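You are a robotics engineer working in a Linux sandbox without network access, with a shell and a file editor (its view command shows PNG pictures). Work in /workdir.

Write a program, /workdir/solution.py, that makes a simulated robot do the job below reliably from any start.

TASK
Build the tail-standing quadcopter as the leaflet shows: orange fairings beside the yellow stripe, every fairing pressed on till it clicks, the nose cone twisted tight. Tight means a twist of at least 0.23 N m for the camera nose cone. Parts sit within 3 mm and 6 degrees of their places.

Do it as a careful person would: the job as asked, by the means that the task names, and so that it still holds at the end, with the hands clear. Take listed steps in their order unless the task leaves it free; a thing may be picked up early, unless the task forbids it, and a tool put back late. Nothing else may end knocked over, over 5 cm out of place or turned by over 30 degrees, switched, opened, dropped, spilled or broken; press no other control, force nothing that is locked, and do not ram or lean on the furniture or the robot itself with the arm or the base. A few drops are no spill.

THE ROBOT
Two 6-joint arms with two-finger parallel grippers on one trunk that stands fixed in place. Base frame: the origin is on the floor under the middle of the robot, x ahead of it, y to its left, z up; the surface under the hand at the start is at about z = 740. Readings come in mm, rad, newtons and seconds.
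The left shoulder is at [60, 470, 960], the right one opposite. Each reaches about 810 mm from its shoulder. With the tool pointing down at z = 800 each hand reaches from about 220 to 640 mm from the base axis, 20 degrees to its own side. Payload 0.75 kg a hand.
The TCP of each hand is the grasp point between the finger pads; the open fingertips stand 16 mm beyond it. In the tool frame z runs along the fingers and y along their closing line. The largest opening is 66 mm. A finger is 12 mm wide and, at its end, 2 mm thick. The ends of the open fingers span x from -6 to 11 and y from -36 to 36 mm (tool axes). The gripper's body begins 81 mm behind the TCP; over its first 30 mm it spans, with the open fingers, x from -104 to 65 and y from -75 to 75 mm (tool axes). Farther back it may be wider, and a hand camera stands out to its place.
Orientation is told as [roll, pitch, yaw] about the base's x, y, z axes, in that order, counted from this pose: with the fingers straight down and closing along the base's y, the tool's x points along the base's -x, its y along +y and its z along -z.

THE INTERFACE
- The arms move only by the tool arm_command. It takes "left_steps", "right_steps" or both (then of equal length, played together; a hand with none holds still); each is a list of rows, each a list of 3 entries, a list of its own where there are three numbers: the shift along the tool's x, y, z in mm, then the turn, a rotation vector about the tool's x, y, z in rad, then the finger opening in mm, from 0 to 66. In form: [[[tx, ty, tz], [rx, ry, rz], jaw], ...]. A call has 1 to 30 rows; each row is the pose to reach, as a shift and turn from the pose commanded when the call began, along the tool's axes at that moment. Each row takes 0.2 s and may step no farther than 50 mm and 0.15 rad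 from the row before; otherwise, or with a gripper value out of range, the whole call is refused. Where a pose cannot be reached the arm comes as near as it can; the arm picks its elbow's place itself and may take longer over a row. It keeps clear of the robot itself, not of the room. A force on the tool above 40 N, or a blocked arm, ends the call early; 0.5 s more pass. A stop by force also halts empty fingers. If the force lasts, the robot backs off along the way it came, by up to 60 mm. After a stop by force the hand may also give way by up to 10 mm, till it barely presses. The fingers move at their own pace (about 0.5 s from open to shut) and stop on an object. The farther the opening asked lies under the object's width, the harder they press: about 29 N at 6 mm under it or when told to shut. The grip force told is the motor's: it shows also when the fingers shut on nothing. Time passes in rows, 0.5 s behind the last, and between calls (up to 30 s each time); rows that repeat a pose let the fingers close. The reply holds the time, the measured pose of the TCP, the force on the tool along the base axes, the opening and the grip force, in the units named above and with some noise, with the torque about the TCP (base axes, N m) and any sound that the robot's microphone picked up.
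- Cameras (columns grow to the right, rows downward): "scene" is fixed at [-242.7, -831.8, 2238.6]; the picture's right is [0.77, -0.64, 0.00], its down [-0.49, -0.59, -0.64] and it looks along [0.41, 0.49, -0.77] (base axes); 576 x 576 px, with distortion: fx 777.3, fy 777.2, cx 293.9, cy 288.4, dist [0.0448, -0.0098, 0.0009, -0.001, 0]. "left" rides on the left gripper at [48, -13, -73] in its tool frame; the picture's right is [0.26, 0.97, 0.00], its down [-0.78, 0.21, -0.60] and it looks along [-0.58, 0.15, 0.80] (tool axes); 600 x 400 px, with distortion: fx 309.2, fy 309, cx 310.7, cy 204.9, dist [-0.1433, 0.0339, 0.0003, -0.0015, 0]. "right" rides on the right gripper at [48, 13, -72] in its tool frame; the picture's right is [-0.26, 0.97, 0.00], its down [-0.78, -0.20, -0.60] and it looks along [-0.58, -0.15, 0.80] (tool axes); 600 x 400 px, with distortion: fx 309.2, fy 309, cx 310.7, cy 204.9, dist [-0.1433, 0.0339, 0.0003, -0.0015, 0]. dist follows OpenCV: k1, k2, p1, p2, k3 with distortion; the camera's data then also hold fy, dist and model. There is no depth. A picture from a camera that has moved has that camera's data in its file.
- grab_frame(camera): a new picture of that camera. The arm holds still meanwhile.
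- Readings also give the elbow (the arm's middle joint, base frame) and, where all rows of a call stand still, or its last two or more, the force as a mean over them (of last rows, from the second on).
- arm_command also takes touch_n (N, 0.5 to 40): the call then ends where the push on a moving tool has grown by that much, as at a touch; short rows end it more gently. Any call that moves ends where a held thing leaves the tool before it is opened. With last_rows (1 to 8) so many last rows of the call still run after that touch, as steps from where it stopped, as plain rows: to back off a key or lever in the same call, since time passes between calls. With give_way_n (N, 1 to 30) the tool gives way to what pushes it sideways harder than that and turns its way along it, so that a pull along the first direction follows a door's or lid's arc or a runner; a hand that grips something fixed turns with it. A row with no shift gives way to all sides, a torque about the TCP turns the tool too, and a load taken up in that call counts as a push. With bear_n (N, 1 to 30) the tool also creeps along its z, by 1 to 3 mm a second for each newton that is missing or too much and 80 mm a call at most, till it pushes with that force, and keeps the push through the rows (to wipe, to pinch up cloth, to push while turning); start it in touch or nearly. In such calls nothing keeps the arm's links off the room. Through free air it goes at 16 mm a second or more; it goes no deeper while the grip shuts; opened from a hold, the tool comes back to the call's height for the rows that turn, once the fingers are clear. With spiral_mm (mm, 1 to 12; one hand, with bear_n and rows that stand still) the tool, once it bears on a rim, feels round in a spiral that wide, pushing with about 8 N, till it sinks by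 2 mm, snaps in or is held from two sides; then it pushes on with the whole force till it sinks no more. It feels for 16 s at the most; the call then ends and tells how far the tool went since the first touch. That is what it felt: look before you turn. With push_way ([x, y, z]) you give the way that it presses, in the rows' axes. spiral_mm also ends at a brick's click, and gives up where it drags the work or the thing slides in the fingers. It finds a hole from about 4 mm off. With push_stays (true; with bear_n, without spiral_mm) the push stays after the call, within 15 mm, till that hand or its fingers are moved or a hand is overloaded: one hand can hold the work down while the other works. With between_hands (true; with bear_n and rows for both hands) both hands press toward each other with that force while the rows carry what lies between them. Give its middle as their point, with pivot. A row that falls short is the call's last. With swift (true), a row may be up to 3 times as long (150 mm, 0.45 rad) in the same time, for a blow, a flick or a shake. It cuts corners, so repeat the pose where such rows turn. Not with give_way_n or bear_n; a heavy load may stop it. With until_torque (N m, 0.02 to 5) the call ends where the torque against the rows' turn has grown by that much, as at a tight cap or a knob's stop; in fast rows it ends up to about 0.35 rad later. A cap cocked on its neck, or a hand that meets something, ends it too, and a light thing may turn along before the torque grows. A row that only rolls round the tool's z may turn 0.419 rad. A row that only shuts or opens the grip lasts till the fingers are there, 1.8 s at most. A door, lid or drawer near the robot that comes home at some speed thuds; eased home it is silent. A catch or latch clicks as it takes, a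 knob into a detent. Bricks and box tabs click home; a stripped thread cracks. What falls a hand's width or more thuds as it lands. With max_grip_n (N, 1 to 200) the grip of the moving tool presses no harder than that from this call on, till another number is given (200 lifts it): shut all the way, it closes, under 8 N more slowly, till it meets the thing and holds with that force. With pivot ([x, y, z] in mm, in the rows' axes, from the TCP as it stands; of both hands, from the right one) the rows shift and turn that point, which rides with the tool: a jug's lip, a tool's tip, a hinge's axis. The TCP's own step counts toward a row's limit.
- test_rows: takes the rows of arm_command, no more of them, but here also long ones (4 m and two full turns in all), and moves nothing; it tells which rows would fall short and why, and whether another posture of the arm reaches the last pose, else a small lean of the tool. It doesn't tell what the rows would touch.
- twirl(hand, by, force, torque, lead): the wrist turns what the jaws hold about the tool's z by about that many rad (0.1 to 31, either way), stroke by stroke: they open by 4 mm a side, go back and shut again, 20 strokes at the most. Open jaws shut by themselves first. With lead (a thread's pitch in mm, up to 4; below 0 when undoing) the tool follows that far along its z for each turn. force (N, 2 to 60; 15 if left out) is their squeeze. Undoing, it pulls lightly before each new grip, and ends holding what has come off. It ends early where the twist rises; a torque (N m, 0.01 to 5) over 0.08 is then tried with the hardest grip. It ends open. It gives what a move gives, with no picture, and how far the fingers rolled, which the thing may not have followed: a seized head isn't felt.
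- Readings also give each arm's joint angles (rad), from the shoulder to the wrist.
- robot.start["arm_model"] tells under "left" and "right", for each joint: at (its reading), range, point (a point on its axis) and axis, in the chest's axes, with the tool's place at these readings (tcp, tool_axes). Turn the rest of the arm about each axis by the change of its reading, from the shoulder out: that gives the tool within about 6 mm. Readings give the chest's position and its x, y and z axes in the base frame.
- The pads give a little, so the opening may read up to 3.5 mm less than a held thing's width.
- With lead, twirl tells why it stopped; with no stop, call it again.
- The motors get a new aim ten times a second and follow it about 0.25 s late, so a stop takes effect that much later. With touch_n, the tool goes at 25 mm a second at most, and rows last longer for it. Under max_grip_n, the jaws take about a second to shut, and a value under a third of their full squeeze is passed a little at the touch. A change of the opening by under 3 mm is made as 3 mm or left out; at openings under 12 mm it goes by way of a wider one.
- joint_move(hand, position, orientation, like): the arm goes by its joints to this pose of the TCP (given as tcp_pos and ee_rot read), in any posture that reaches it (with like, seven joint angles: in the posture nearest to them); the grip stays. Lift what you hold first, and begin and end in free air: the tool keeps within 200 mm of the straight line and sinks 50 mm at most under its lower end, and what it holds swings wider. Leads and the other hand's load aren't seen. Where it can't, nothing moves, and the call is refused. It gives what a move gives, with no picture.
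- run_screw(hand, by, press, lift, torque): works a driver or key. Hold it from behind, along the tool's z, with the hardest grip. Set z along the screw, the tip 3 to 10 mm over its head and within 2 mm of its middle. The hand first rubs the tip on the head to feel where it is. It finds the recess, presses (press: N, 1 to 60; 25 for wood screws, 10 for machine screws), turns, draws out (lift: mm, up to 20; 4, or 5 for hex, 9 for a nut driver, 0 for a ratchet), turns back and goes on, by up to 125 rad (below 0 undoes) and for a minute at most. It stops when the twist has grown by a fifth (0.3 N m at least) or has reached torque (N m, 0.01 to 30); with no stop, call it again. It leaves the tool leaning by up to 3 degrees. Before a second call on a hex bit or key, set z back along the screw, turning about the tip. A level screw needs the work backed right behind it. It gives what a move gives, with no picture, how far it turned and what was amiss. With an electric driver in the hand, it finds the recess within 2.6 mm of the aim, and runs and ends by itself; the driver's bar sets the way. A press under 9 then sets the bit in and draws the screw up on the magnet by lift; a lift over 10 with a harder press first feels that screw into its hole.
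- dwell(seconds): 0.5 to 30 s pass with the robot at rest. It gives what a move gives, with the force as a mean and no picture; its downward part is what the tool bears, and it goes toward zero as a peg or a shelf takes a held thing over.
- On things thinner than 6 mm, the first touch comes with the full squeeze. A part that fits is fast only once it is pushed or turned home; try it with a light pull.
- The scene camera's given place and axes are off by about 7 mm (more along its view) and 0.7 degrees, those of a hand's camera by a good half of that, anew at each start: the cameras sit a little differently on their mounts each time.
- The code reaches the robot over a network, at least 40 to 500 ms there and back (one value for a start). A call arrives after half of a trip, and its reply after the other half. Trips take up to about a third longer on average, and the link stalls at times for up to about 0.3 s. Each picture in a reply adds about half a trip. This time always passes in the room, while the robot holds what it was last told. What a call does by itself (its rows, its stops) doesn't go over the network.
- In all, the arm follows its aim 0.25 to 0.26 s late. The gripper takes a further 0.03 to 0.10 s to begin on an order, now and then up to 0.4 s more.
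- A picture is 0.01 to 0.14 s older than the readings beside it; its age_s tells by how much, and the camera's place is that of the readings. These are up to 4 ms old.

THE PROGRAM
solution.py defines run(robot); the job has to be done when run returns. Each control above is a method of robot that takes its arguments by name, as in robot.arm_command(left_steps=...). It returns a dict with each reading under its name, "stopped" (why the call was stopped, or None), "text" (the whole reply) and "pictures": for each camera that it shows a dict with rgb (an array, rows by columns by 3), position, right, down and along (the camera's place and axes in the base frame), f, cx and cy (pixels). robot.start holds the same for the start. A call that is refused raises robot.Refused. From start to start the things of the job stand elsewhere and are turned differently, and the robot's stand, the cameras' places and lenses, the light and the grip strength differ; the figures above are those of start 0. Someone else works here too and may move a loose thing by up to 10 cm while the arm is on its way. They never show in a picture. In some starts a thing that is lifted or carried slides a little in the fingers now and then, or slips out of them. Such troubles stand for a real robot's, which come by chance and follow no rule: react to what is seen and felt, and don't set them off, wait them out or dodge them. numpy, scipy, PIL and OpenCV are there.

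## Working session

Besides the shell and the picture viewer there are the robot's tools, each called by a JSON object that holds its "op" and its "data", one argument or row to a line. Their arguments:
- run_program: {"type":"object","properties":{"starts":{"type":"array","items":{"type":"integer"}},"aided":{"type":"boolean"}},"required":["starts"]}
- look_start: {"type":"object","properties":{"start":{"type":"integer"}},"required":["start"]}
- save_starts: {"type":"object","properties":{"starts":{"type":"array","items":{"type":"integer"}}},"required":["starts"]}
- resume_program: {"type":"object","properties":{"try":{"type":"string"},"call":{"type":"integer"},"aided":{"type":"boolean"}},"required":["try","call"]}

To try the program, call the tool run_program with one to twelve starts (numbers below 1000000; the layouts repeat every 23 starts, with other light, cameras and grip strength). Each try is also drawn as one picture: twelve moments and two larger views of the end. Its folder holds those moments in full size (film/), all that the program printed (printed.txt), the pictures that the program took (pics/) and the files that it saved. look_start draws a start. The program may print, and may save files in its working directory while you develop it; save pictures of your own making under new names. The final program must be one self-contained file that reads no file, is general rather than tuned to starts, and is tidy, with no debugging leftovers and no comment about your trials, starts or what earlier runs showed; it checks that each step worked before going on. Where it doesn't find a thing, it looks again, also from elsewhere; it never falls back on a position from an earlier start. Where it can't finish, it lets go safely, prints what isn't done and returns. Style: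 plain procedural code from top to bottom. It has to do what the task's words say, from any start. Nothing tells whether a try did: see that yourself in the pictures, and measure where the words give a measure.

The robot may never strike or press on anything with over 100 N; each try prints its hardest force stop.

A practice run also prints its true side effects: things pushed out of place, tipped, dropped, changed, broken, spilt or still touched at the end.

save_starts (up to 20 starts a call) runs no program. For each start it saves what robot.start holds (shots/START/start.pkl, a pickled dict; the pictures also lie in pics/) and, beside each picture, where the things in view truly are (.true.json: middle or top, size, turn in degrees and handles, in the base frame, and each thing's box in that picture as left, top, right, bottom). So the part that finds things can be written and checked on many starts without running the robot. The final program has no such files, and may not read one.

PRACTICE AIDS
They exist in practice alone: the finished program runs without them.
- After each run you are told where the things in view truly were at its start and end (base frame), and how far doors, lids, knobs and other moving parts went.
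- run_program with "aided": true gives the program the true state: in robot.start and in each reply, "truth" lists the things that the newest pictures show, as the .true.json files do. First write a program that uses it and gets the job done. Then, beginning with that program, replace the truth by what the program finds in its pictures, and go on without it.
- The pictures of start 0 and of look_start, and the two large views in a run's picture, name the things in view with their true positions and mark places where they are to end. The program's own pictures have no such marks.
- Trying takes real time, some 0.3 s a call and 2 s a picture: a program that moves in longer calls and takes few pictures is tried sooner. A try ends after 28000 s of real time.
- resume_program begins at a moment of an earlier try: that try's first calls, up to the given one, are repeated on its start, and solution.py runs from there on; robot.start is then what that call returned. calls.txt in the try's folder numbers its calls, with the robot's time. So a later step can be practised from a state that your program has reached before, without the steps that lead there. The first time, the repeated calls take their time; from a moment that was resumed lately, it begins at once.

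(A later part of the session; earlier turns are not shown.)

```bash
cd /workdir && awk '$1>=50' runs/038_start120/notes.txt | grep -v "travel\|recheck\|fuselage" | cut -c1-130 | head -120
```

```text
53 stripe [97.7 -160.0 -60.0 -160.0]
53 MOVE wing left (table,350,120,30,z1.0) 2.84 0.00 [495.9 352.3 740.6]
57 gone wing [496.1 351.7 741.4] 2.05
57 not sighted wing
58 MOVE wing left (table,350,120,30,z1.0) 2.84 0.00 [460.1 254.3 740.8]
65 hover 2 [0.8 0.7 -0.10]
66 gripped wing left 11.60 32.80
68 held wing [0.04 -0.3 -0.22 -0.02 -0.00 -0.00] 0.65 158.70
70 held wing [0.01 0.15 -0.08 0.00 0.00 -0.00] 0.66 163.57
77 MOVE wing right (slot,0) 0.34 38.00 [349.7 120.3 740.6]
85 hover 1 [-0.9 0.9 0.24]
86 gripped wing right 11.60 33.50
88 held wing [-0.6 -0.23 -0.4 -0.02 0.00 -0.01] 0.65 127.92
90 held wing [-0.08 -0.00 -0.03 0.00 0.00 -0.00] 0.68 138.11
97 hover 5 [-0.6 0.10 0.09]
101 held wing [0.22 -0.09 -0.06 0.00 -0.00 0.01] 0.70 119.35
101 probe (slot,0) 0 [0.8 0.05 55.0] [0.10 2.2 3.0]
102 release (slot,0) [0.4 0.7 45.1]
110 seated wing (slot,0) [0.01 0.3 -1.2 -0.01] 0.20 0.86 0.92
112 seated wing (slot,0) [-0.4 -0.8 -1.2 -0.00] 0.26 0.91 0.92
114 seated wing (slot,0) [0.05 0.14 -0.8 -0.01] 0.29 0.95 0.90
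114 fitted (slot,0) False True [0.00 0.00 0.00 0.00 0.00 0.00]
114 MOVE wing left (table,350,120,30,z1.0) 2.85 10.00 [567.6 230.5 741.3]
116 found left wing [568.4 460.3 746.4] [-0.7 -0.7 0.02] 1.12 0.64
120 hover 1 [0.3 -0.16 0.4]
121 gripped wing left 11.60 33.30
123 held wing [0.22 -0.07 0.5 -0.01 -0.01 -0.01] 0.56 113.87
125 held wing [-0.12 0.03 -0.06 -0.00 0.01 0.01] 0.71 143.93
132 MOVE wing left (table,570,240,0,z1.0) 1.77 56.00 [571.6 461.1 743.7]
138 hover 1 [-0.7 0.7 -0.5]
139 gripped wing left 52.50 32.90
141 held wing [0.4 -0.8 -0.4 0.00 -0.01 0.01] 0.62 228.96
143 held wing [-0.14 0.21 0.10 0.00 0.00 -0.00] 0.61 223.51
150 MOVE wing right (slot,0) 0.33 38.00 [350.9 119.1 740.8]
159 hover 2 [-0.4 0.06 -0.8]
160 gripped wing right 11.60 32.70
162 held wing [0.02 -0.5 -0.13 -0.01 0.01 -0.00] 0.63 127.26
164 held wing [-0.5 0.11 -0.07 0.00 -0.00 0.00] 0.78 158.43
173 hover 7 [0.3 0.02 1.5]
176 held wing [0.3 0.09 0.03 0.01 0.00 0.01] 0.73 142.44
176 probe (slot,0) 0 [1.5 -0.04 64.6] [-5.0 -4.1 6.0]
182 hover 4 [0.05 0.6 0.5]
185 held wing [0.05 0.11 0.02 0.00 0.00 0.00] 0.75 150.75
185 probe (slot,0) 0 [4.3 -0.3 65.5] [6.2 7.8 9.5]
189 hover 2 [-0.06 -0.05 -2.4]
192 held wing [-0.13 0.05 0.17 0.00 0.01 0.00] 0.77 153.71
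192 probe (slot,0) 0 [3.2 -0.7 64.7] [6.8 8.3 8.0]
196 hover 2 [0.4 0.3 -1.8]
199 held wing [-0.4 0.08 0.3 0.00 0.01 0.00] 0.80 157.82
199 probe (slot,0) 0 [3.1 -0.6 64.6] [6.8 6.7 9.3]
207 hover 6 [0.16 -0.3 -0.23]
210 held wing [-0.14 0.04 0.00 0.00 -0.00 -0.00] 0.80 158.03
210 probe (slot,0) 0 [1.6 -1.5 64.5] [6.4 6.9 7.7]
213 hover 1 [-0.9 -0.6 -5.6]
216 held wing [-0.9 -0.00 0.9 0.00 0.04 0.00] 0.80 154.25
216 probe (slot,0) 0 [1.7 0.13 64.5] [1.4 0.9 7.7]
223 hover 5 [0.7 -0.11 0.5]
226 held wing [-0.00 0.05 0.01 0.00 -0.00 -0.00] 0.80 154.28
226 probe (slot,0) 0 [1.7 -0.8 64.6] [-3.6 -2.1 6.8]
229 hover 1 [-0.09 0.4 -0.6]
232 held wing [-0.5 0.02 0.3 -0.00 0.01 -0.00] 0.82 158.93
232 probe (slot,0) 0 [2.6 -0.5 64.8] [4.3 4.4 7.9]
236 hover 2 [0.01 0.3 -2.5]
239 held wing [-0.3 -0.01 0.25 -0.00 0.01 0.00] 0.78 151.17
239 probe (slot,0) 0 [1.6 0.02 64.5] [4.6 5.4 7.8]
247 hover 6 [-0.13 0.03 -1.2]
250 held wing [-0.07 0.07 0.02 0.00 0.00 -0.00] 0.80 157.77
250 probe (slot,0) 0 [3.5 -0.15 65.2] [6.1 4.5 7.2]
252 set aside (table,350,60,120,z1.0) 1.14
254 held wing [-0.07 -0.02 -0.07 0.00 0.00 0.00] 0.73 152.85
261 MOVE wing right (slot,0) 1.11 45.00 [349.8 60.3 740.7]
269 hover 3 [-0.04 -0.5 -0.15]
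270 gripped wing right 11.60 33.50
272 held wing [-0.8 0.3 0.18 0.01 0.01 0.00] 0.72 153.83
274 held wing [-0.3 0.07 -0.09 0.00 0.00 0.00] 0.76 162.52
278 hover 2 [0.13 0.18 -1.7]
281 held wing [-0.05 -0.09 -0.01 -0.00 -0.00 0.00] 0.81 165.03
281 probe (slot,0) 0 [3.7 -0.6 65.3] [-1.7 -1.4 6.4]
285 hover 2 [-0.12 0.3 -0.06]
288 held wing [0.02 -0.05 0.05 -0.00 0.00 0.00] 0.78 154.79
288 probe (slot,0) 0 [1.5 -0.14 64.7] [-2.0 -3.6 7.1]
296 hover 6 [-0.6 0.4 0.14]
299 held wing [0.01 -0.06 0.00 -0.00 -0.00 0.00] 0.80 159.91
299 probe (slot,0) 0 [1.5 -0.7 64.7] [-3.1 -4.8 5.5]
304 hover 3 [0.4 -0.24 -0.13]
307 held wing [-0.22 -0.00 -0.03 -0.00 -0.00 -0.00] 0.81 161.36
307 probe (slot,0) 0 [1.4 -0.4 64.6] [4.1 3.6 7.2]
311 hover 2 [0.20 0.4 -1.5]
314 held wing [0.06 -0.01 0.08 -0.00 0.01 -0.00] 0.73 144.77
314 probe (slot,0) 0 [2.4 -0.4 64.7] [-1.7 -1.6 7.2]
324 hover 8 [-0.11 -0.4 -0.9]
327 held wing [0.06 -0.00 -0.01 0.00 -0.00 0.00] 0.79 157.83
327 probe (slot,0) 0 [1.5 -0.8 64.6] [-2.5 -2.8 5.7]
332 hover 3 [-0.3 -0.17 -0.14]
335 held wing [-0.16 -0.01 -0.04 -0.00 -0.00 0.00] 0.80 159.87
335 probe (slot,0) 0 [3.2 -0.23 64.5] [2.3 1.7 5.4]
343 hover 6 [-0.13 -0.3 -0.6]
346 held wing [0.03 -0.01 0.04 0.00 0.00 0.00] 0.82 161.69
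346 probe (slot,0) 0 [1.5 -0.4 64.6] [2.9 3.3 6.3]
350 hover 2 [-0.3 0.3 -1.1]
353 held wing [0.03 0.02 0.02 0.00 0.00 -0.00] 0.78 155.45
353 probe (slot,0) 0 [3.1 -0.23 64.6] [2.1 2.2 6.3]
361 hover 6 [0.3 0.11 -0.17]
364 held wing [-0.15 0.01 -0.02 -0.00 -0.00 -0.00] 0.81 160.66
364 probe (slot,0) 0 [2.8 -0.8 64.6] [2.8 2.8 6.3]
366 set aside (table,350,120,30,z1.0) 1.18
368 held wing [-0.4 0.02 -0.12 -0.00 -0.00 -0.00] 0.74 156.65
375 MOVE wing right (slot,0) 2.12 38.00 [351.5 119.3 740.8]
381 hover 1 [0.4 1.0 0.4]
382 gripped wing right 11.60 32.70
384 held wing [0.19 -0.9 -0.5 -0.02 -0.00 0.00] 0.68 158.72
386 held wing [-0.3 0.17 -0.02 0.00 -0.00 -0.00] 0.68 156.13
391 hover 3 [-0.12 0.09 -0.16]
394 held wing [-1.6 0.24 1.1 0.01 0.05 0.00] 0.64 145.62
394 probe (slot,0) 0 [1.7 0.3 64.6] [9.1 9.8 7.9]
402 hover 6 [-0.4 0.4 -3.6]
405 held wing [-1.6 0.02 0.9 0.00 0.05 0.00] 0.66 152.48
405 probe (slot,0) 0 [1.6 0.3 64.6] [5.6 7.0 6.5]
411 hover 4 [0.3 0.3 0.09]
414 held wing [0.14 0.00 -0.01 0.00 0.00 -0.00] 0.71 167.07
```

```bash
cd /workdir && awk '$1>=100 && $1<=116' runs/038_start120/notes.txt | cut -c1-130; cat cr.py; python3 cr.py 3 420 200 038_start120/110:wing 112:wing 114:wing
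```

```text
101 held wing [0.22 -0.09 -0.06 0.00 -0.00 0.01] 0.70 119.35
101 fuselage [-0.20 -0.6 0.20] 0.62 111.71
101 probe (slot,0) 0 [0.8 0.05 55.0] [0.10 2.2 3.0]
102 release (slot,0) [0.4 0.7 45.1]
106 travel 100 30.00
108 travel 100 30.00
110 seated wing (slot,0) [0.01 0.3 -1.2 -0.01] 0.20 0.86 0.92
110 travel 100 30.00
112 seated wing (slot,0) [-0.4 -0.8 -1.2 -0.00] 0.26 0.91 0.92
112 travel 165 30.00
114 seated wing (slot,0) [0.05 0.14 -0.8 -0.01] 0.29 0.95 0.90
114 fitted (slot,0) False True [0.00 0.00 0.00 0.00 0.00 0.00]
114 MOVE wing left (table,350,120,30,z1.0) 2.85 10.00 [567.6 230.5 741.3]
114 travel 165 30.00
116 recheck wing [-0.6 0.11 0.02 0.01] 1.52 0.52 0.93 1.00
116 recheck wing [1.8 1.7 -0.6 -0.01] 1.30 0.66 0.95 0.93
116 found left wing [568.4 460.3 746.4] [-0.7 -0.7 0.02] 1.12 0.64
# cr.py cols size mm RUN/call[:kind] ... crops around the thing of that kind nearest the tool (state after the picture)
from dv import *
cols,size,mm=map(int,sys.argv[1:4]); ims=[]; LL={}; run=None
for a in sys.argv[4:]:
    a,_,kind=a.partition(':'); r,_,n=a.rpartition('/'); run=r or run
    if run not in LL: LL={run:load(run)}
    e=min(LL[run],key=lambda e:abs(e['n']-int(n))); v=view_of(e); c=e['cam']
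    if 'after' in e: world.update(copy.deepcopy(e['after'])[0])
    tip=apply(tool_pose(c),[0,0,40]) if c in HANDS else world['jig'][:3,3]
    ts=[apply(t['T'],middle_of(KINDS[t['kind']]['shape'])) for t in world['things'] if t['kind']==kind or not kind]
    ts=[p for p in ts if in_picture(v,pixels_of(v,p[None]))[0]] or [tip]
    p=min(ts,key=lambda p:np.linalg.norm(p-tip)); w=min(mm*sharpness(v,pose(p)),399)
    im=cv2.resize(overlay(v,bodies_but(),3,(p,w,w),0.55),(size,size),interpolation=cv2.INTER_AREA); cv2.putText(im,'%s/%d'%(run[9:],e['n']),(2,12),0,0.45,(255,255,0)); ims.append(im)
mont(ims,'v/a.png',cols)
```

```bash
cd /workdir && cat src/find.py
```

```text
# ---------------------------------------------------------------- finding things by colour and outline

def corners_of(shape):
    return np.vstack([hull[3] for hull in shape['hulls']])


def resting(shape, up):
    """The pose in which a body rests on the table, with its middle over the origin and this direction of its own upward."""
    up = unit(np.array(up, float))
    across = unit(np.cross(up, [1e-6, 0, 1]))
    R = np.array([np.cross(across, up), across, up])
    return pose([*-(R @ middle_of(shape))[:2], -(corners_of(shape) @ up).min()], R)


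def is_lying(T):
    return T[2, 2] < 0.7


def stuffing_of(shape):
    """Points spread evenly through the inside of a body."""
    corners = corners_of(shape)
    points = np.random.default_rng(0).uniform(corners.min(0), corners.max(0), (20000, 3))
    inside = [(points @ planes[:, :3].T + planes[:, 3]).max(1) < -1 for planes, _, _, _ in shape['hulls']]
    return points[np.any(inside, 0)][:200]


def kind_of(shape, tint, count, period, span, standing, *fallen):
    """period is the turn after which it looks the same (0: any), and span the range of turns in which its outline is sought.
    standing lists its upright pose on the table, and fallen the directions of its own that point up when it has fallen over."""
    shape['stuffing'] = stuffing_of(shape)
    return dict(shape=shape, tint=tint, count=count, period=period, span=span, rests=standing + [resting(shape, up) for up in fallen])


FULL, QUARTER_TURN = 2 * np.pi, np.pi / 2
NOSE_DOWN = [(np.cos(tilt), 0, -np.sin(tilt)) for tilt in (0.15, 0.5, 0.85, 1.2)]
KINDS = dict(
    jig=kind_of(JIG, 'solid', 1, FULL, 0, [pose()]),
    leaflet=kind_of(LEAFLET, 'solid', 1, FULL, 1.4, [pose((-70, 0, 0))]),
    stand=kind_of(STAND, 'white', 1, np.pi, np.pi, [pose()]),
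    battery=kind_of(BATTERY, 'blue', 1, QUARTER_TURN, QUARTER_TURN, [pose()], (1, 0, 0)),
    orange=kind_of(FAIRING, 'orange', 2, 0, 0, [pose()], *NOSE_DOWN),
    cone=kind_of(CONE, 'dark', 1, FULL, 0, [pose()], (1, 0, -0.31)),
    white=kind_of(FAIRING, 'white', 2, 0, 0, [pose()], *NOSE_DOWN),
    wing=kind_of(WING, 'dark', 4, FULL, FULL, [pose((-45, 0, 0))], (0.169, 1, 0), (0.169, -1, 0)),
    motor=kind_of(MOTOR, 'solid', 4, 0, 0, [], (1, 0, 0.143), (0, 0, -1)))
TABLE_X, TABLE_Y = (240, 900), (-640, 560)
WORK_SPACE = new_shape()
add_hull(WORK_SPACE, list(itertools.product(TABLE_X, TABLE_Y, (0, 80))))


def table_grid(step):
    return np.array([(x, y, world['jig'][2, 3]) for x in np.arange(*TABLE_X, step) for y in np.arange(*TABLE_Y, step)])


def above(value, level, width):
    return np.clip((value - level) / width + 0.5, 0, 1)


def tints(view):
    """For each colour that matters, how well every pixel has it; colours are judged against that of the table."""
    if 'tints' not in view:
        level = np.log(view['tone'] + 4)
        points = table_grid(15)
        points = points[in_picture(view, pixels_of(view, points)) & ~hidden(points, view['T'][:3, 3], bodies_but(), 2.0)]
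        table = sample(level, pixels_of(view, points)[None])[0] if len(points) else np.zeros((0, 3))
        table = table[table[:, 0] - table[:, 2] < -0.12]
        colours = world.setdefault(('table', view['camera']), [])
        if len(table) >= (200 if colours else 20):
            colours.append(np.median(table, 0))
        level -= np.median(colours or [np.log([85, 100, 112])], 0).astype(np.float32)
        light, warmth = level.mean(2), level[..., 0] - level[..., 2]
        lime = level[..., 1] - (level[..., 0] + level[..., 2]) / 2
        dark = above(warmth - 3 * lime - 0.15 * light, 0.24, 0.16) * above(-light, 0.2, 0.2)
        dark *= above(-warmth, -0.36, 0.12) * above(warmth, -0.2, 0.15)
        white = above(warmth, 0.17, 0.12) * above(-warmth, -0.7, 0.2) * above(light + 4 * lime, -0.65, 0.3)
        view['tints'] = dict(dark=dark, white=white, solid=np.maximum(dark, above(warmth, 0.14, 0.12)),
                             orange=above(warmth, 0.9, 0.3), blue=above(-warmth, 0.2, 0.15),
                             yellow=above(warmth, 0.9, 0.3) * above(lime, 0.12, 0.1))
    return view['tints']


def things_of(*kinds):
    return [thing for thing in world['things'] if thing['kind'] in kinds]


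def thing_at(*seat):
    return next((thing for thing in world['things'] if thing['seat'] == seat), None)


def add_thing(kind, T, seat=None):
    """seat is None on the table, misses lists the holds with which a move failed, done tells that it is fitted for good,
    and clarity is that of the picture in which it was last measured."""
    world['things'].append(dict(kind=kind, T=T, seat=seat, misses=[], done=False, clarity=0.0))
    return world['things'][-1]


def forget(*gone):
    world['things'] = [thing for thing in world['things'] if not any(thing is lost for lost in gone)]


def is_known(thing):
    return any(thing is known for known in world['things'])


def missing(kind):
    return KINDS[kind]['count'] - len(things_of(kind))


def bodies_but(*left_out):
    """The jig and all known things, each as (shape, pose)."""
    things = [thing for thing in world['things'] if not any(thing is gone for gone in left_out)]
    return [(JIG, world['jig'])] + [(KINDS[thing['kind']]['shape'], thing['T']) for thing in things]


def on_level(view, pixel, height):
    """The point at this height that a pixel shows."""
    eye, ray = view['T'][:3, 3], view['T'][:3, :3] @ rays_of(view['lens'], pixel)[0]
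    return eye + ray * (height - eye[2]) / min(ray[2], -1e-3)


def colour_maps(view, kind, others):
    """What each pixel is worth inside a thing's outline, and what it costs just outside."""
    free = view['free'] & (cv2.dilate(cover(view, others), np.ones((3, 3), np.uint8)) == 0)
    if view['camera'] == 'scene':
        free &= cover(view, [(WORK_SPACE, pose((0, 0, world['jig'][2, 3])))]) > 0
    tint = tints(view)[KINDS[kind]['tint']] * free
    return np.dstack([2 * tint - free, tint]).astype(np.float32)


def slide(view, shape, poses, maps, reach, size=16):
    """Slide each pose across the table by up to reach mm. Gives the best fit of an outline to the colours, and its pose."""
    middle = apply(poses[0], middle_of(shape))
    centre = pixels_of(view, middle)
    shapes = [outlines(view, shape, T) for T in poses]
    if not all(shapes):
        return -1.0, poses[0]
    zoom = size / max(np.abs(polygon - centre).max() for polygons in shapes for polygon in polygons)
    half, rim = size + size // 8, np.ones((size // 4 + 1,) * 2, np.uint8)
    steps = int(reach * zoom * view['lens']['f'] / apply(inv(view['T']), middle)[2] + 0.7)
    patch = cv2.warpAffine(maps, np.c_[zoom * np.eye(2), half + steps - zoom * centre], (2 * (half + steps) + 1,) * 2)
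    gain, loss = cv2.split(patch)
    best = (-np.inf,)
    for T, polygons in zip(poses, shapes):
        inside = filled([(polygon - centre) * zoom + half for polygon in polygons], (2 * half + 1,) * 2).astype(np.float32)
        around = cv2.dilate(inside, rim) - inside
        score = (cv2.matchTemplate(gain, inside / inside.sum(), cv2.TM_CCORR)
                 - cv2.matchTemplate(loss, around / around.sum(), cv2.TM_CCORR))
        if score.max() > best[0]:
            best = score.max(), T, np.array(np.unravel_index(score.argmax(), score.shape))[::-1] - steps
    return best[0], pose(on_level(view, centre + best[2] / zoom, middle[2]) - middle) @ best[1]


def search(view, kind, rests, others):
    """Poses on the table at which the picture may show a thing of this kind beside the other bodies, with their scores."""
    shape = KINDS[kind]['shape']
    maps = colour_maps(view, kind, others)
    middle, extent = middle_of(shape), max(hull[2] for hull in shape['hulls'])
    step = max(60.0, 0.6 * extent)
    seen = cv2.integral(maps[..., 1])
    found = []
    for rest in rests:
        span = FULL if is_lying(rest) else KINDS[kind]['span']
        yaws = np.arange(-span / 2, span / 2 + 0.01, np.pi / 9)
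        for cell in table_grid(step):
            X = apply(inv(view['T']), cell + [0, 0, apply(rest, middle)[2]])
            if X[2] < max(50.0, 0.7 * np.hypot(X[0], X[1])):
                continue
            scale, centre = view['lens']['f'] / X[2], project(view['lens'], X)
            (u0, v0), (u1, v1) = np.clip([centre - 0.6 * step * scale, centre + 0.6 * step * scale], 0, maps.shape[1::-1]).astype(int)
            if seen[v1, u1] + seen[v0, u0] - seen[v0, u1] - seen[v1, u0] < 0.3 * (min(extent, 0.6 * step) * scale) ** 2:
                continue
            score, T = slide(view, shape, [pose(cell, Rz(yaw)) @ rest for yaw in yaws], maps, 0.6 * step)
            for fine in (0.15, 0.06):
                if score > 0.1:
                    spins = [0] if len(yaws) == 1 else fine * np.array([0, -1, 1, -2, 2])
                    score, T = slide(view, shape, [turned(T, spin, middle) for spin in spins], maps, 0.3 * extent, 32)
            x, y, _ = apply(T, middle)
            if score > 0.2 and TABLE_X[0] < x < TABLE_X[1] and TABLE_Y[0] < y < TABLE_Y[1]:
                found.append((score, T))
    best = []
    for score, T in sorted(found, key=lambda entry: -entry[0]):
        if all(np.abs(gap(T, better) / [4, 4, 4, 0.1, 0.1, 0.1]).max() > 1 for _, better in best):
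            best.append((score, T))
    return best[:8 * len(rests)]


def sharpness(view, T):
    """Pixels to the millimetre at a pose."""
    return view['lens']['f'] / np.linalg.norm(T[:3, 3] - view['T'][:3, 3])


def showing(view, shape, T, others):
    """The pixels at which points spread through a body show, and what share of those points they are."""
    points = apply(T, shape['stuffing'])
    X = apply(inv(view['T']), points)
    pixels = project(view['lens'], X)
    seen = np.flatnonzero((X[:, 2] > 0.6 * np.hypot(X[:, 0], X[:, 1])) & in_picture(view, pixels, 1))
    seen = seen[~hidden(points[seen], view['T'][:3, 3], others, 0.5)]
    return pixels[seen].round().astype(int), len(seen) / len(points)


def clarity(view, T, shown):
    """How well a picture tells a thing's place on the table: from near, from above and unhidden."""
    return sharpness(view, T) * unit(view['T'][:3, 3] - T[:3, 3])[2] * shown


def colour_share(view, kind, pixels):
    return tints(view)[KINDS[kind]['tint']][pixels[:, 1], pixels[:, 0]].mean() if len(pixels) else 0.0


def spread_about(point, T, sizes):
    """The covariance of the nudges of a pose that shift it and turn it about a point by these sizes."""
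    lever = np.eye(6)
    lever[:3, 3:] = np.cross(point - T[:3, 3], np.eye(3)).T
    return lever @ np.diag(sizes) ** 2 @ lever.T


def measure(view, kind, T, others, shift=4.0, spin=0.1, rise=0.7):
    """Lay a resting thing's edges on the picture. Adds how much of it shows, and how much of that has its colour."""
    shape = KINDS[kind]['shape']
    if is_lying(T):
        rock = 0.15 if shape is FAIRING else 0.05
        spread = spread_about(apply(T, middle_of(shape)), T, [shift, shift, rise + 0.5, rock, rock, 1.5 * spin])
    else:
        spread = np.diag([shift, shift, rise, 0.002, 0.002, spin if KINDS[kind]['period'] else 1e-4]) ** 2
    far = np.clip((1.5 * max(shift, rise) + 1) * sharpness(view, T), 2.5, 9)
    fit = match([view], shape, T, spread, others, np.geomspace(far, 1.5, 5))
    pixels, fit['shown'] = showing(view, shape, fit['T'], others)
    fit['colour'] = colour_share(view, kind, pixels)
    return fit


def evidence(fit):
    """The edge samples that fit, less a part of those that don't."""
    return fit['count'] * (1.4 - 0.4 / max(fit['share'], 0.01))


def best_guess(view, kind, others):
    """The best fit of a thing of this kind on the table beside the other bodies, or None. Only close pictures show fallen things."""
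    shape, close, found = KINDS[kind]['shape'], view['camera'] in HANDS and world['ready'], []
    for score, T in search(view, kind, [rest for rest in KINDS[kind]['rests'] if close or not is_lying(rest)], others):
        if not is_lying(T) or clarity(view, T, 1.0) > 0.5:
            fit = measure(view, kind, T, others, 10.0 if kind == 'leaflet' else 4.0)
            fit['worth'] = score + fit['share'] * min(1, 0.5 + fit['shown']) - 0.15 * (is_lying(T) and kind != 'motor')
            sound = fit['share'] > 0.45 and fit['colour'] > 0.55 and fit['worth'] > 0.85
            if sound and gaps(balls_in(shape, fit['T']), solids_of(others)).min() > -7:
                found.append(fit)
    best = max(found, key=lambda fit: fit['worth'], default=None)
    if best and shape is FAIRING:
        rivals = [fit for fit in found if np.linalg.norm((fit['T'] - best['T'])[:3] @ [*middle_of(shape), 1]) < 25]
        return max(rivals, key=lambda fit: evidence(fit) + 40 * fit['worth'])
    return best


def discover(view, kind):
    """Add the thing of this kind that the picture shows best among those not yet known. Tells whether there is one."""
    fit = best_guess(view, kind, bodies_but())
    if fit:
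        add_thing(kind, fit['T']).update(view=view, fit=fit, clarity=0.5 * clarity(view, fit['T'], fit['shown']))
        note('found', view['camera'], kind, fit['T'][:3, 3], fit['T'][:3, 2], fit['worth'], fit['share'])
    return fit is not None
```

View /workdir/v/a.png

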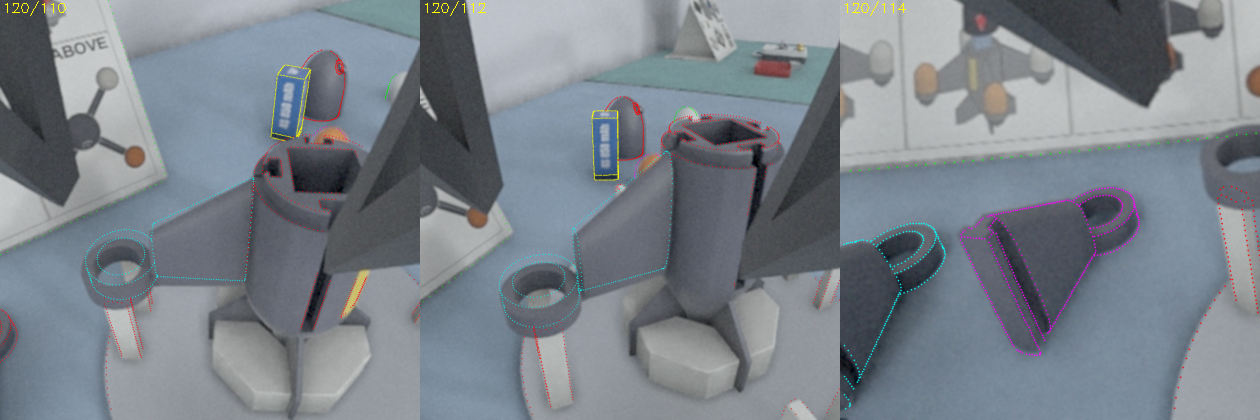

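```bash
cd /workdir && cat src/vision.py | sed -n 1,400p
```

```text
# ---------------------------------------------------------------- poses

def turn(vector):
    return cv2.Rodrigues(np.array(vector, float))[0]


def turn_of(R):
    return Rotation.from_matrix(R).as_rotvec()


def Rx(a):
    return turn([a, 0, 0])


def Ry(a):
    return turn([0, a, 0])


def Rz(a):
    return turn([0, 0, a])


def pose(p=(0, 0, 0), R=np.eye(3)):
    T = np.eye(4)
    T[:3, :3] = R
    T[:3, 3] = p
    return T


def inv(T):
    return pose(-T[:3, :3].T @ T[:3, 3], T[:3, :3].T)


def apply(T, points):
    return np.asarray(points, float) @ T[:3, :3].T + T[:3, 3]


def nudged(T, step):
    """T shifted by step[:3] and turned about its own origin by step[3:], both in base axes."""
    return pose(T[:3, 3] + step[:3], turn(step[3:]) @ T[:3, :3])


def gap(T, start):
    """The step that nudges start into T."""
    return np.r_[T[:3, 3] - start[:3, 3], turn_of(T[:3, :3] @ start[:3, :3].T)]


def raised(T, height):
    return pose((0, 0, height)) @ T


def turned(T, angle, point=(0, 0, 0)):
    """T turned about the vertical through a point of its own."""
    place = apply(T, point)
    return pose(place, Rz(angle)) @ pose(-place) @ T


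def bearing(vector):
    return np.arctan2(vector[1], vector[0])


def levelled(T):
    return pose(T[:3, 3], Rz(bearing(T[:3, 0])))


def unit(v):
    return v / np.maximum(np.linalg.norm(v, axis=-1, keepdims=True), 1e-12)


def wrap(angle, period=2 * np.pi):
    return (angle + period / 2) % period - period / 2


# ---------------------------------------------------------------- shapes

def new_shape():
    """Edge samples with their tangents, smooth outlines, and convex hulls that hide what lies behind."""
    return dict(points=np.zeros((0, 3)), tangents=np.zeros((0, 3)), lathes=[], lofts=[], hulls=[])


def add_lines(shape, corners, T=np.eye(4), closed=False, step=1.5):
    corners = apply(T, corners)
    ends = np.roll(corners, -1, 0) if closed else corners[1:]
    for a, b in zip(corners, ends):
        n = max(1, int(np.linalg.norm(b - a) / step + 0.137))
        share = (np.arange(n) + 1.0) / (n + 1)
        shape['points'] = np.vstack([shape['points'], a + share[:, None] * (b - a)])
        shape['tangents'] = np.vstack([shape['tangents'], np.tile(unit(b - a), (n, 1))])


def add_arc(shape, radius, z, T=np.eye(4), start=0.0, end=2 * np.pi, step=1.5):
    n = max(8, int(radius * (end - start) / step + 0.137))
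    a = start + (np.arange(n) + 0.5) / n * (end - start)
    shape['points'] = np.vstack([shape['points'], apply(T, np.c_[radius * np.cos(a), radius * np.sin(a), z + 0 * a])])
    shape['tangents'] = np.vstack([shape['tangents'], np.c_[-np.sin(a), np.cos(a), 0 * a] @ T[:3, :3].T])


def add_hull(shape, corners, T=np.eye(4)):
    corners = apply(T, corners)
    planes = ConvexHull(corners).equations
    planes = planes[np.unique(planes.round(3), axis=0, return_index=True)[1]]
    middle = corners.mean(0)
    shape['hulls'].append((planes, middle, np.linalg.norm(corners - middle, axis=1).max(), corners))


def add_box(shape, x, y, z, T=np.eye(4), step=1.5, foot=True):
    ring = [(x[0], y[0]), (x[1], y[0]), (x[1], y[1]), (x[0], y[1])]
    for level in z if foot else z[1:]:
        add_lines(shape, [(a, b, level) for a, b in ring], T, True, step)
    for a, b in ring:
        add_lines(shape, [(a, b, z[0]), (a, b, z[1])], T, step=step)
    add_hull(shape, [(a, b, level) for a, b in ring for level in z], T)


def add_lathe(shape, profile, T=np.eye(4), step=1.5):
    """A convex body of revolution about z; profile lists (radius, z) from the bottom up."""
    profile = np.array(profile, float)
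    rows = []
    for a, b in zip(profile, profile[1:]):
        n = max(1, int(np.linalg.norm(b - a) / step + 0.137))
        normal = unit(np.array([b[1] - a[1], a[0] - b[0]]))
        rows += [np.r_[a + (k + 0.5) / n * (b - a), normal] for k in range(n)]
    shape['lathes'].append((np.array(rows), T))
    coarse = profile[np.unique(np.linspace(0, len(profile) - 1, 6).round().astype(int))]
    a = np.arange(16) * np.pi / 8
    add_hull(shape, np.vstack([np.c_[r * np.cos(a), r * np.sin(a), z + 0 * a] for r, z in coarse]), T)


def add_loft(shape, first, second):
    """A convex body ruled between two closed curves with equally many points."""
    shape['lofts'].append((first, second))
    add_hull(shape, np.vstack([first[::4], second[::4]]))


def middle_of(shape):
    return np.mean([hull[1] for hull in shape['hulls']], 0)


def edges_seen_from(shape, eye):
    """All edge samples of a shape, with the outlines of its smooth parts as they appear from eye."""
    points, tangents = [shape['points']], [shape['tangents']]
    for rows, T in shape['lathes']:
        local = apply(inv(T), eye)
        r, z, nr, nz = rows.T
        cosine = (nr * r + nz * (z - local[2])) / np.maximum(nr * np.hypot(*local[:2]), 1e-9)
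        for side in (-1, 1):
            a = np.arctan2(local[1], local[0]) + side * np.arccos(np.clip(cosine, -1, 1))
            P = np.c_[r * np.cos(a), r * np.sin(a), z]
            tangent = unit(np.cross(np.c_[nr * np.cos(a), nr * np.sin(a), nz], P - local))
            points.append(apply(T, P))
            tangents.append(tangent @ T[:3, :3].T * (np.abs(cosine) < 1)[:, None])
    for first, second in shape['lofts']:
        normals = np.cross(np.roll(first, -1, 0) - first, second - first)
        front = ((first - eye) * normals).sum(1) > 0
        share = np.linspace(0.03, 0.97, 36)[:, None]
        for k in (np.argmax(front & ~np.roll(front, 1)), np.argmax(~front & np.roll(front, 1))):
            points.append(first[k] + share * (second[k] - first[k]))
            tangents.append(np.tile(unit(second[k] - first[k]), (len(share), 1)))
    return np.vstack(points), np.vstack(tangents)


def hidden(points, eye, bodies, swell=-0.25):
    """Which of the points cannot be seen from eye for the bodies, each a (shape, pose)."""
    out = np.zeros(len(points), bool)
    for shape, T in bodies:
        back = inv(T)
        start = apply(back, eye)
        rays = apply(back, points) - start
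        length = np.linalg.norm(rays, axis=1)
        for planes, middle, radius, _ in shape['hulls']:
            along = np.clip(rays @ (middle - start) / length ** 2, 0, 1)
            miss = np.linalg.norm(start + along[:, None] * rays - middle, axis=1)
            near = np.flatnonzero(~out & (miss < radius + max(swell, 0)))
            if len(near) == 0:
                continue
            slope = rays[near] @ planes[:, :3].T
            cross = (swell - planes[:, :3] @ start - planes[:, 3]) / np.where(np.abs(slope) < 1e-9, 1e-9, slope)
            enter = np.where(slope <= -1e-9, cross, 0).max(1)
            leave = np.where(slope > -1e-9, cross, 1).min(1)
            out[near[enter < np.minimum(leave, 1)]] = True
    return out


# ---------------------------------------------------------------- cameras

def project(lens, X):
    """Pixels of points given in a camera's frame."""
    z = np.maximum(X[..., 2], 1.0)
    x, y = np.clip(X[..., 0] / z, -2, 2), np.clip(X[..., 1] / z, -2, 2)
    k1, k2, p1, p2, k3 = lens['dist']
    r2 = x * x + y * y
    radial = 1 + r2 * (k1 + r2 * (k2 + r2 * k3))
    u = x * radial + 2 * p1 * x * y + p2 * (r2 + 2 * x * x)
    v = y * radial + p1 * (r2 + 2 * y * y) + 2 * p2 * x * y
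    return np.stack([lens['f'] * u + lens['cx'], lens['fy'] * v + lens['cy']], -1)


def rays_of(lens, pixels):
    K = np.array([[lens['f'], 0, lens['cx']], [0, lens['fy'], lens['cy']], [0, 0, 1]])
    xy = cv2.undistortPoints(np.asarray(pixels, float).reshape(-1, 1, 2), K, np.asarray(lens['dist'], float))[:, 0]
    return np.c_[xy, np.ones(len(xy))]


def make_view(picture):
    """A picture prepared for measuring, with the camera's pose as it is told."""
    axes = np.column_stack([picture['right'], picture['down'], picture['along']])
    told = pose(picture['position'], Rotation.from_matrix(axes).as_matrix())
    lens = dict(f=picture['f'], fy=picture.get('fy', picture['f']), cx=picture['cx'], cy=picture['cy'],
                dist=np.asarray(picture.get('dist', np.zeros(5)), float))
    rgb = np.asarray(picture['rgb']).astype(np.float32)
    return dict(rgb=rgb, tone=cv2.GaussianBlur(rgb, (0, 0), 0.6), lens=lens, told=told, T=told.copy(),
                free=np.ones(rgb.shape[:2], bool))


def pixels_of(view, points):
    return project(view['lens'], apply(inv(view['T']), points))


def in_picture(view, pixels, margin=3):
    height, width = view['free'].shape
    u, v = pixels[..., 0], pixels[..., 1]
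    inside = (u > margin) & (u < width - 1 - margin) & (v > margin) & (v < height - 1 - margin)
    return inside & view['free'][np.clip(v, 0, height - 1).round().astype(int), np.clip(u, 0, width - 1).round().astype(int)]


def sample(image, pixels):
    grid = pixels.astype(np.float32)
    return cv2.remap(image, grid[..., 0], grid[..., 1], cv2.INTER_LINEAR, borderMode=cv2.BORDER_REPLICATE)


def outlines(view, shape, T):
    """The polygons in the picture that a body's hulls cover."""
    polygons = []
    for _, middle, radius, corners in shape['hulls']:
        to_camera = inv(view['T']) @ T
        if len(corners) <= 24 and radius > 0.15 * np.linalg.norm(apply(to_camera, middle)):
            share = np.linspace(0, 0.5, 7)[:, None, None, None]
            corners = (corners * share + corners[:, None] * (1 - share)).reshape(-1, 3)
        X = apply(to_camera, corners)
        X = X[X[:, 2] > 0.45 * np.hypot(X[:, 0], X[:, 1])]
        if len(X) > 2:
            polygons.append(cv2.convexHull(project(view['lens'], X).astype(np.float32))[:, 0])
    return polygons


def filled(polygons, size):
    mask = np.zeros(size, np.uint8)
    for polygon in polygons:
        cv2.fillConvexPoly(mask, np.round(16 * polygon).astype(np.int32), 1, shift=4)
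    return mask


def cover(view, bodies):
    return filled([polygon for shape, T in bodies for polygon in outlines(view, shape, T)], view['free'].shape)


def visible_edges(view, shape, T, bodies):
    """Edge samples of one body that this view should show: indices, points, pixels and normals in the picture."""
    eye = view['T'][:3, 3]
    points, tangents = edges_seen_from(shape, apply(inv(T), eye))
    to_camera = inv(view['T']) @ T
    X = apply(to_camera, points)
    pixels = project(view['lens'], X)
    along = project(view['lens'], X + 0.1 * tangents @ to_camera[:3, :3].T) - pixels
    speed = np.linalg.norm(along, axis=1) * np.linalg.norm(X, axis=1) / (0.1 * view['lens']['f'])
    keep = np.flatnonzero((X[:, 2] > 15) & (speed > 0.2) & in_picture(view, pixels))
    keep = keep[~hidden(apply(T, points[keep]), eye, bodies)]
    return keep, points[keep], pixels[keep], unit(along[keep, ::-1] * [1, -1])


def edge_strength(view, pixels, normals, reach):
    """Contrast across each edge sample, at half-pixel offsets along its normal."""
    offsets = np.arange(-2 * reach - 4, 2 * reach + 5) * 0.5
    line = pixels[:, None] + offsets[None, :, None] * normals[:, None]
    side = normals[:, None, ::-1] * [1, -1]
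    tone = sum(sample(view['tone'], line + k * side) for k in (-1.2, 0, 1.2)) / 3
    change = np.linalg.norm(tone[:, 3:] - tone[:, :-3], axis=2) / np.sqrt(3)
    level = (tone[:, 3:] + tone[:, :-3]).mean(2) / 2
    return (offsets[3:] + offsets[:-3]) / 2, change, level


def find_edges(view, pixels, normals, reach):
    """Offset to the likeliest edge within reach pixels of each sample, and how much to trust it."""
    offsets, change, level = edge_strength(view, pixels, normals, int(np.ceil(reach)))
    middle = change[:, 1:-1]
    clear = np.clip((middle - 1.0) / (4 + 0.06 * level[:, 1:-1]), 0, None)
    peak = (middle >= change[:, :-2]) & (middle > change[:, 2:])
    worth = peak * clear / (1 + 0.5 * clear) * np.exp(-(offsets[1:-1] / reach) ** 2)
    k = worth.argmax(1)
    n = np.arange(len(k))
    a, b, c = change[n, k], change[n, k + 1], change[n, k + 2]
    offset = offsets[k + 1] + 0.5 * np.clip(0.5 * (a - c) / np.minimum(a - 2 * b + c, -1e-6), -0.5, 0.5)
    return offset, np.minimum(clear[n, k], 1) ** 2 * (worth[n, k] > 0)


def pixel_slopes(view, points, normals):
    """How far each point moves along its normal in the picture per mm along the base axes."""
    base = pixels_of(view, points)
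    return np.stack([((pixels_of(view, points + 0.01 * axis) - base) * normals).sum(1) / 0.01 for axis in np.eye(3)], 1)


def edge_maps(view, blur):
    """Edge contrast for eight directions of the normal, saturated so that faint edges count too."""
    if blur not in view:
        tone = cv2.GaussianBlur(view['rgb'], (0, 0), 1.0)
        gx, gy = (cv2.Sobel(tone, cv2.CV_32F, *d, scale=0.125) for d in ((1, 0), (0, 1)))
        xx, xy, yy = (gx * gx).mean(2), (gx * gy).mean(2), (gy * gy).mean(2)
        size = np.sqrt(xx + yy)
        clear = np.clip((size - 0.6) / (1.5 + 0.025 * tone.mean(2)), 0, 1) * view['free']
        angle = 0.5 * np.arctan2(2 * xy, xx - yy)
        maps = [(clear * np.cos(angle - k * np.pi / 8) ** 12).astype(np.float32) for k in range(8)]
        view[blur] = np.array([cv2.GaussianBlur(m, (0, 0), blur) - cv2.GaussianBlur(m, (0, 0), 3 * blur + 3) for m in maps])
    return view[blur]


def edge_score(view, pixels, normals, blur):
    """Mean edge response for sets of samples; the last axis but one runs over the samples."""
    maps = edge_maps(view, blur)
    way = np.round(np.arctan2(normals[..., 1], normals[..., 0]) * 8 / np.pi).astype(int) % 8
    u = np.clip(pixels[..., 0] + 0.5, 0, maps.shape[2] - 1).astype(int)
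    v = np.clip(pixels[..., 1] + 0.5, 0, maps.shape[1] - 1).astype(int)
    return (maps[way, v, u] * in_picture(view, pixels, 1)).mean(-1)


def scan(view, shape, poses, shifts, others):
    """The few poses, each moved by the best of the shifts, that lay a body's edges best on those of the picture."""
    trials = []
    for T in poses:
        _, points, _, normals = visible_edges(view, shape, T, [(shape, T)] + others)
        if len(points) > 20:
            every = len(points) // 120 + 1
            score = edge_score(view, pixels_of(view, apply(T, points[::every]) + shifts[:, None]), normals[::every], 2.0)
            trials.append((score.max(), pose(shifts[score.argmax()]) @ T))
    return [T for _, T in sorted(trials, key=lambda trial: -trial[0])[:8]]


def edge_terms(view, shape, T, bodies, reach):
    """For one body in one view: offsets of the edges found, their weights, and their slopes by a nudge of the body."""
    _, points, pixels, normals = visible_edges(view, shape, T, bodies)
    if len(points) < 6:
        return np.zeros((0, 6)), np.zeros(0), np.zeros(0)
    offsets, weights = find_edges(view, pixels, normals, reach)
    points = apply(T, points)
    slopes = pixel_slopes(view, points, normals)
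    return np.c_[slopes, np.cross(points - T[:3, 3], slopes)], offsets, weights


def match(views, shape, T, spread, others=(), reaches=(5, 4, 3, 2, 1.5), guess=None):
    """The pose that lays a body's edges on those of the pictures, what they tell of it, and the share that fits.

    spread is the covariance of the nudge that may lead from the guess to the true pose."""
    guess = T if guess is None else guess
    belief = np.linalg.inv(spread)
    for reach in reaches:
        terms = [edge_terms(view, shape, T, [(shape, T)] + list(others), reach) for view in views]
        J, offsets, weights = (np.concatenate(part) for part in zip(*terms))
        step, misfit, known = np.zeros(6), offsets, np.zeros((6, 6))
        for k in range(5):
            width = max(0.6, reach / (1 + 0.7 * k))
            trust = weights / (1 + (misfit / width) ** 2) ** 2 / width ** 2
            known = J.T @ (J * trust[:, None])
            step = np.linalg.solve(known + belief, J.T @ (trust * offsets) - belief @ gap(T, guess))
            misfit = offsets - J @ step
        T = nudged(T, step)
    good = (weights * (np.abs(misfit) < 0.7)).sum()
    return dict(T=T, known=known, share=good / max(len(weights), 1), count=good)


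def spread_of(shift, angle):
    return np.diag(np.r_[np.ones(3) * shift, np.ones(3) * angle] ** 2)
```

```bash
cd /workdir && cat src/calib.py; grep -v "travel\|recheck" runs/038_start120/notes.txt | head -50 | cut -c1-150
```

```text
# ---------------------------------------------------------------- looking, and learning the arms' errors

def look(camera):
    """A new picture, with the camera put where all that has been learned says that it is."""
    view = make_view(world['robot'].grab_frame(camera=camera)['pictures'][camera])
    view['camera'] = camera
    if camera in HANDS:
        view['q'] = arms[camera]['q'].copy()
        view['T'] = tool_pose(camera) @ camera_mount(camera)
        view['free'] = finger_free(camera, view)
    else:
        view['T'][:3, 3] += world['jig'][:3, 3] - world['first_jig'][:3, 3]
    for hand in HANDS:
        if arms[hand]['held']:
            arms[hand]['held']['T'] = tool_pose(hand) @ arms[hand]['held']['grip']
    return view


def jig_spread(hand, q):
    """Covariance of the jig's pose as this arm's camera will find it."""
    J = sighting_slopes(hand, q)
    return J @ world['spread'] @ J.T + spread_of(0.4, 0.003)


def sighting_slopes(hand, q):
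    J = np.zeros((6, 40))
    J[:, 18 * HANDS.index(hand):][:, :18] = camera_slopes(hand, q, world['jig'][:3, 3])
    J[:, 36:] = -np.eye(6)[:, [0, 1, 2, 5]]
    return J


def calibrate():
    """Fit the errors of both arms and the jig's place to all sightings of the jig."""
    prior = np.diag(1 / np.r_[ARM_ERRORS, ARM_ERRORS, 30, 30, 3, 0.2] ** 2)
    before = world['jig']
    for _ in range(3):
        x = np.r_[arms['left']['errors'], arms['right']['errors'], gap(world['jig'], world['first_jig'])[[0, 1, 2, 5]]]
        known, pull = prior.copy(), -prior @ x
        for hand, q, seen, weight in world['sightings']:
            misfit = gap(tool_at(hand, q) @ camera_mount(hand) @ seen, world['jig'])
            J = sighting_slopes(hand, q)
            trust = weight / (1 + misfit @ weight @ misfit / 60) if len(world['sightings']) > 10 else weight
            known += J.T @ trust @ J
            pull -= J.T @ trust @ misfit
        world['spread'] = np.linalg.inv(known)
        x = x + world['spread'] @ pull
        arms['left']['errors'], arms['right']['errors'] = x[:18], x[18:36]
        world['jig'] = nudged(world['first_jig'], np.r_[x[36:39], 0, 0, x[39]])
    for thing in world['things']:
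        thing['T'] = pose((world['jig'] - before)[:3, 3]) @ thing['T']


def likely_poses(view, shape, T, spread, count):
    """Poses drawn from the spread around T and slid across the picture to where the edges fit best."""
    _, points, _, normals = visible_edges(view, shape, T, [(shape, T)])
    pick = np.linspace(0, len(points) - 1, min(len(points), 200)).astype(int)
    points, normals = points[pick], normals[pick]
    middle = apply(T, points.mean(0))
    depth = apply(inv(view['T']), middle)[2]
    steps = np.arange(-10, 11, 2.5)
    shifts = np.stack(np.meshgrid(steps, steps), -1).reshape(-1, 1, 2)
    trials = []
    for step in np.random.default_rng(len(world['sightings'])).multivariate_normal(np.zeros(6), spread, count):
        score = edge_score(view, pixels_of(view, apply(nudged(T, step), points)) + shifts, normals, 2.5)
        step[:3] += view['T'][:3, :2] @ shifts[score.argmax(), 0] * depth / view['lens']['f']
        trials.append((score.max(), nudged(T, step)))
    return [T for _, T in sorted(trials, key=lambda trial: -trial[0])[:5]]


def sight_jig(view):
    """Find the jig in a hand camera's picture and learn from it. Tells whether it was seen well."""
    hand, jig = view['camera'], world['jig']
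    spread = jig_spread(hand, view['q'])
    doubt = np.sqrt(np.trace(spread[:3, :3]))
    starts = [jig] + (likely_poses(view, JIG, jig, 1.5 * spread, int(min(150 * doubt, 4000))) if doubt > 3 else [])
    fit = max((match([view], JIG, T, 4 * spread, (), (6, 5, 4, 3, 2, 1.5), jig) for T in starts), key=lambda fit: fit['count'])
    note('jig', hand, doubt, fit['share'], fit['count'])
    if fit['share'] < 0.55 or fit['count'] < 150:
        return False
    top = np.eye(6)
    top[:3, 3:] = np.cross([0, 0, 110], np.eye(3)).T
    noise = 6 * np.linalg.inv(fit['known'] + np.linalg.inv(spread_of(20, 0.2))) + top @ spread_of(0.2, 0.0008) @ top.T
    seen = inv(view['T']) @ fit['T']
    world['sightings'].append((hand, view['q'], seen, np.linalg.inv(noise)))
    calibrate()
    view['T'] = world['jig'] @ inv(seen)
    return True


def viewpoint(hand, target, heading, dip, distance, roll=0.0):
    """Tool pose from which the hand's camera looks at the target along the heading, dipping by this angle."""
    axes = Rz(heading) @ Ry(np.pi / 2 + dip) @ Rz(np.pi / 2 + roll)
    camera = pose(target - distance * axes[:, 2], axes @ Rx(-0.2))
    return camera @ inv(camera_mount(hand))
5 scene jig [513.0 10.1 743.5] 0.01 0.84 0.70
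5 found scene leaflet [708.3 180.5 739.3] [0.00 0.00 1.0] 0.94 0.52
5 found scene battery [675.5 -170.4 739.9] [0.00 -0.00 1.0] 1.11 0.71
5 found scene orange [578.5 -246.2 739.8] [-0.00 0.00 1.0] 1.62 0.85
5 found scene orange [612.4 -161.5 739.8] [-0.00 0.00 1.0] 1.58 0.83
5 found scene cone [686.9 -249.8 740.0] [0.00 0.00 1.0] 1.72 0.92
5 found scene white [630.2 -354.2 740.2] [-0.00 0.00 1.0] 1.72 0.83
5 found scene white [514.6 -144.0 740.2] [0.00 -0.00 1.0] 1.61 0.73
5 found scene wing [478.2 368.9 740.3] [-0.00 0.00 1.0] 1.36 0.68
5 found scene wing [443.1 269.8 740.3] [-0.00 0.00 1.0] 1.38 0.64
5 found scene wing [552.5 248.0 740.3] [0.00 0.00 1.0] 1.29 0.55
8 jig right 38.79 0.75 794.31
10 jig right 9.59 0.80 823.35
12 jig right 4.38 0.74 940.52
14 jig right 1.37 0.75 885.00
16 jig right 0.99 0.79 996.06
18 jig right 0.82 0.76 949.15
20 jig right 0.79 0.76 909.70
22 jig right 0.77 0.79 956.67
26 found right stand [385.1 -254.6 740.9] [-0.00 -0.00 1.0] 1.48 0.71
26 seated motor (stand,0) [0.09 -0.00 -0.13 0.00] 0.59 1.00 0.34
26 seated motor (stand,1) [-0.03 0.09 -0.16 0.00] 0.51 1.00 0.34
26 seated motor (stand,2) [0.22 0.4 -0.6 -0.00] 0.49 1.00 0.34
26 seated motor (stand,3) [-0.11 0.20 -0.07 -0.00] 0.44 1.00 0.34
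28 seated motor (stand,3) [-0.11 0.3 -0.22 0.00] 0.55 1.00 0.34
31 jig left 36.06 0.78 790.78
33 jig left 8.63 0.75 800.61
35 jig left 4.17 0.73 917.63
37 jig left 1.63 0.73 842.14
39 jig left 0.96 0.75 976.74
41 jig left 0.89 0.73 823.95
44 jig left 0.79 0.75 824.07
47 jig left 0.78 0.72 869.85
49 found left wing [580.2 164.2 740.5] [0.00 -0.00 1.0] 1.43 0.76
53 stripe [97.7 -160.0 -60.0 -160.0]
53 MOVE wing left (table,350,120,30,z1.0) 2.84 0.00 [495.9 352.3 740.6]
57 gone wing [496.1 351.7 741.4] 2.05
57 not sighted wing
58 MOVE wing left (table,350,120,30,z1.0) 2.84 0.00 [460.1 254.3 740.8]
65 hover 2 [0.8 0.7 -0.10]
66 gripped wing left 11.60 32.80
68 held wing [0.04 -0.3 -0.22 -0.02 -0.00 -0.00] 0.65 158.70
70 held wing [0.01 0.15 -0.08 0.00 0.00 -0.00] 0.66 163.57
77 MOVE wing right (slot,0) 0.34 38.00 [349.7 120.3 740.6]
85 hover 1 [-0.9 0.9 0.24]
86 gripped wing right 11.60 33.50
88 held wing [-0.6 -0.23 -0.4 -0.02 0.00 -0.01] 0.65 127.92
90 held wing [-0.08 -0.00 -0.03 0.00 0.00 -0.00] 0.68 138.11
90 fuselage [0.09 0.05 0.08] 0.67 77.43
97 hover 5 [-0.6 0.10 0.09]
```

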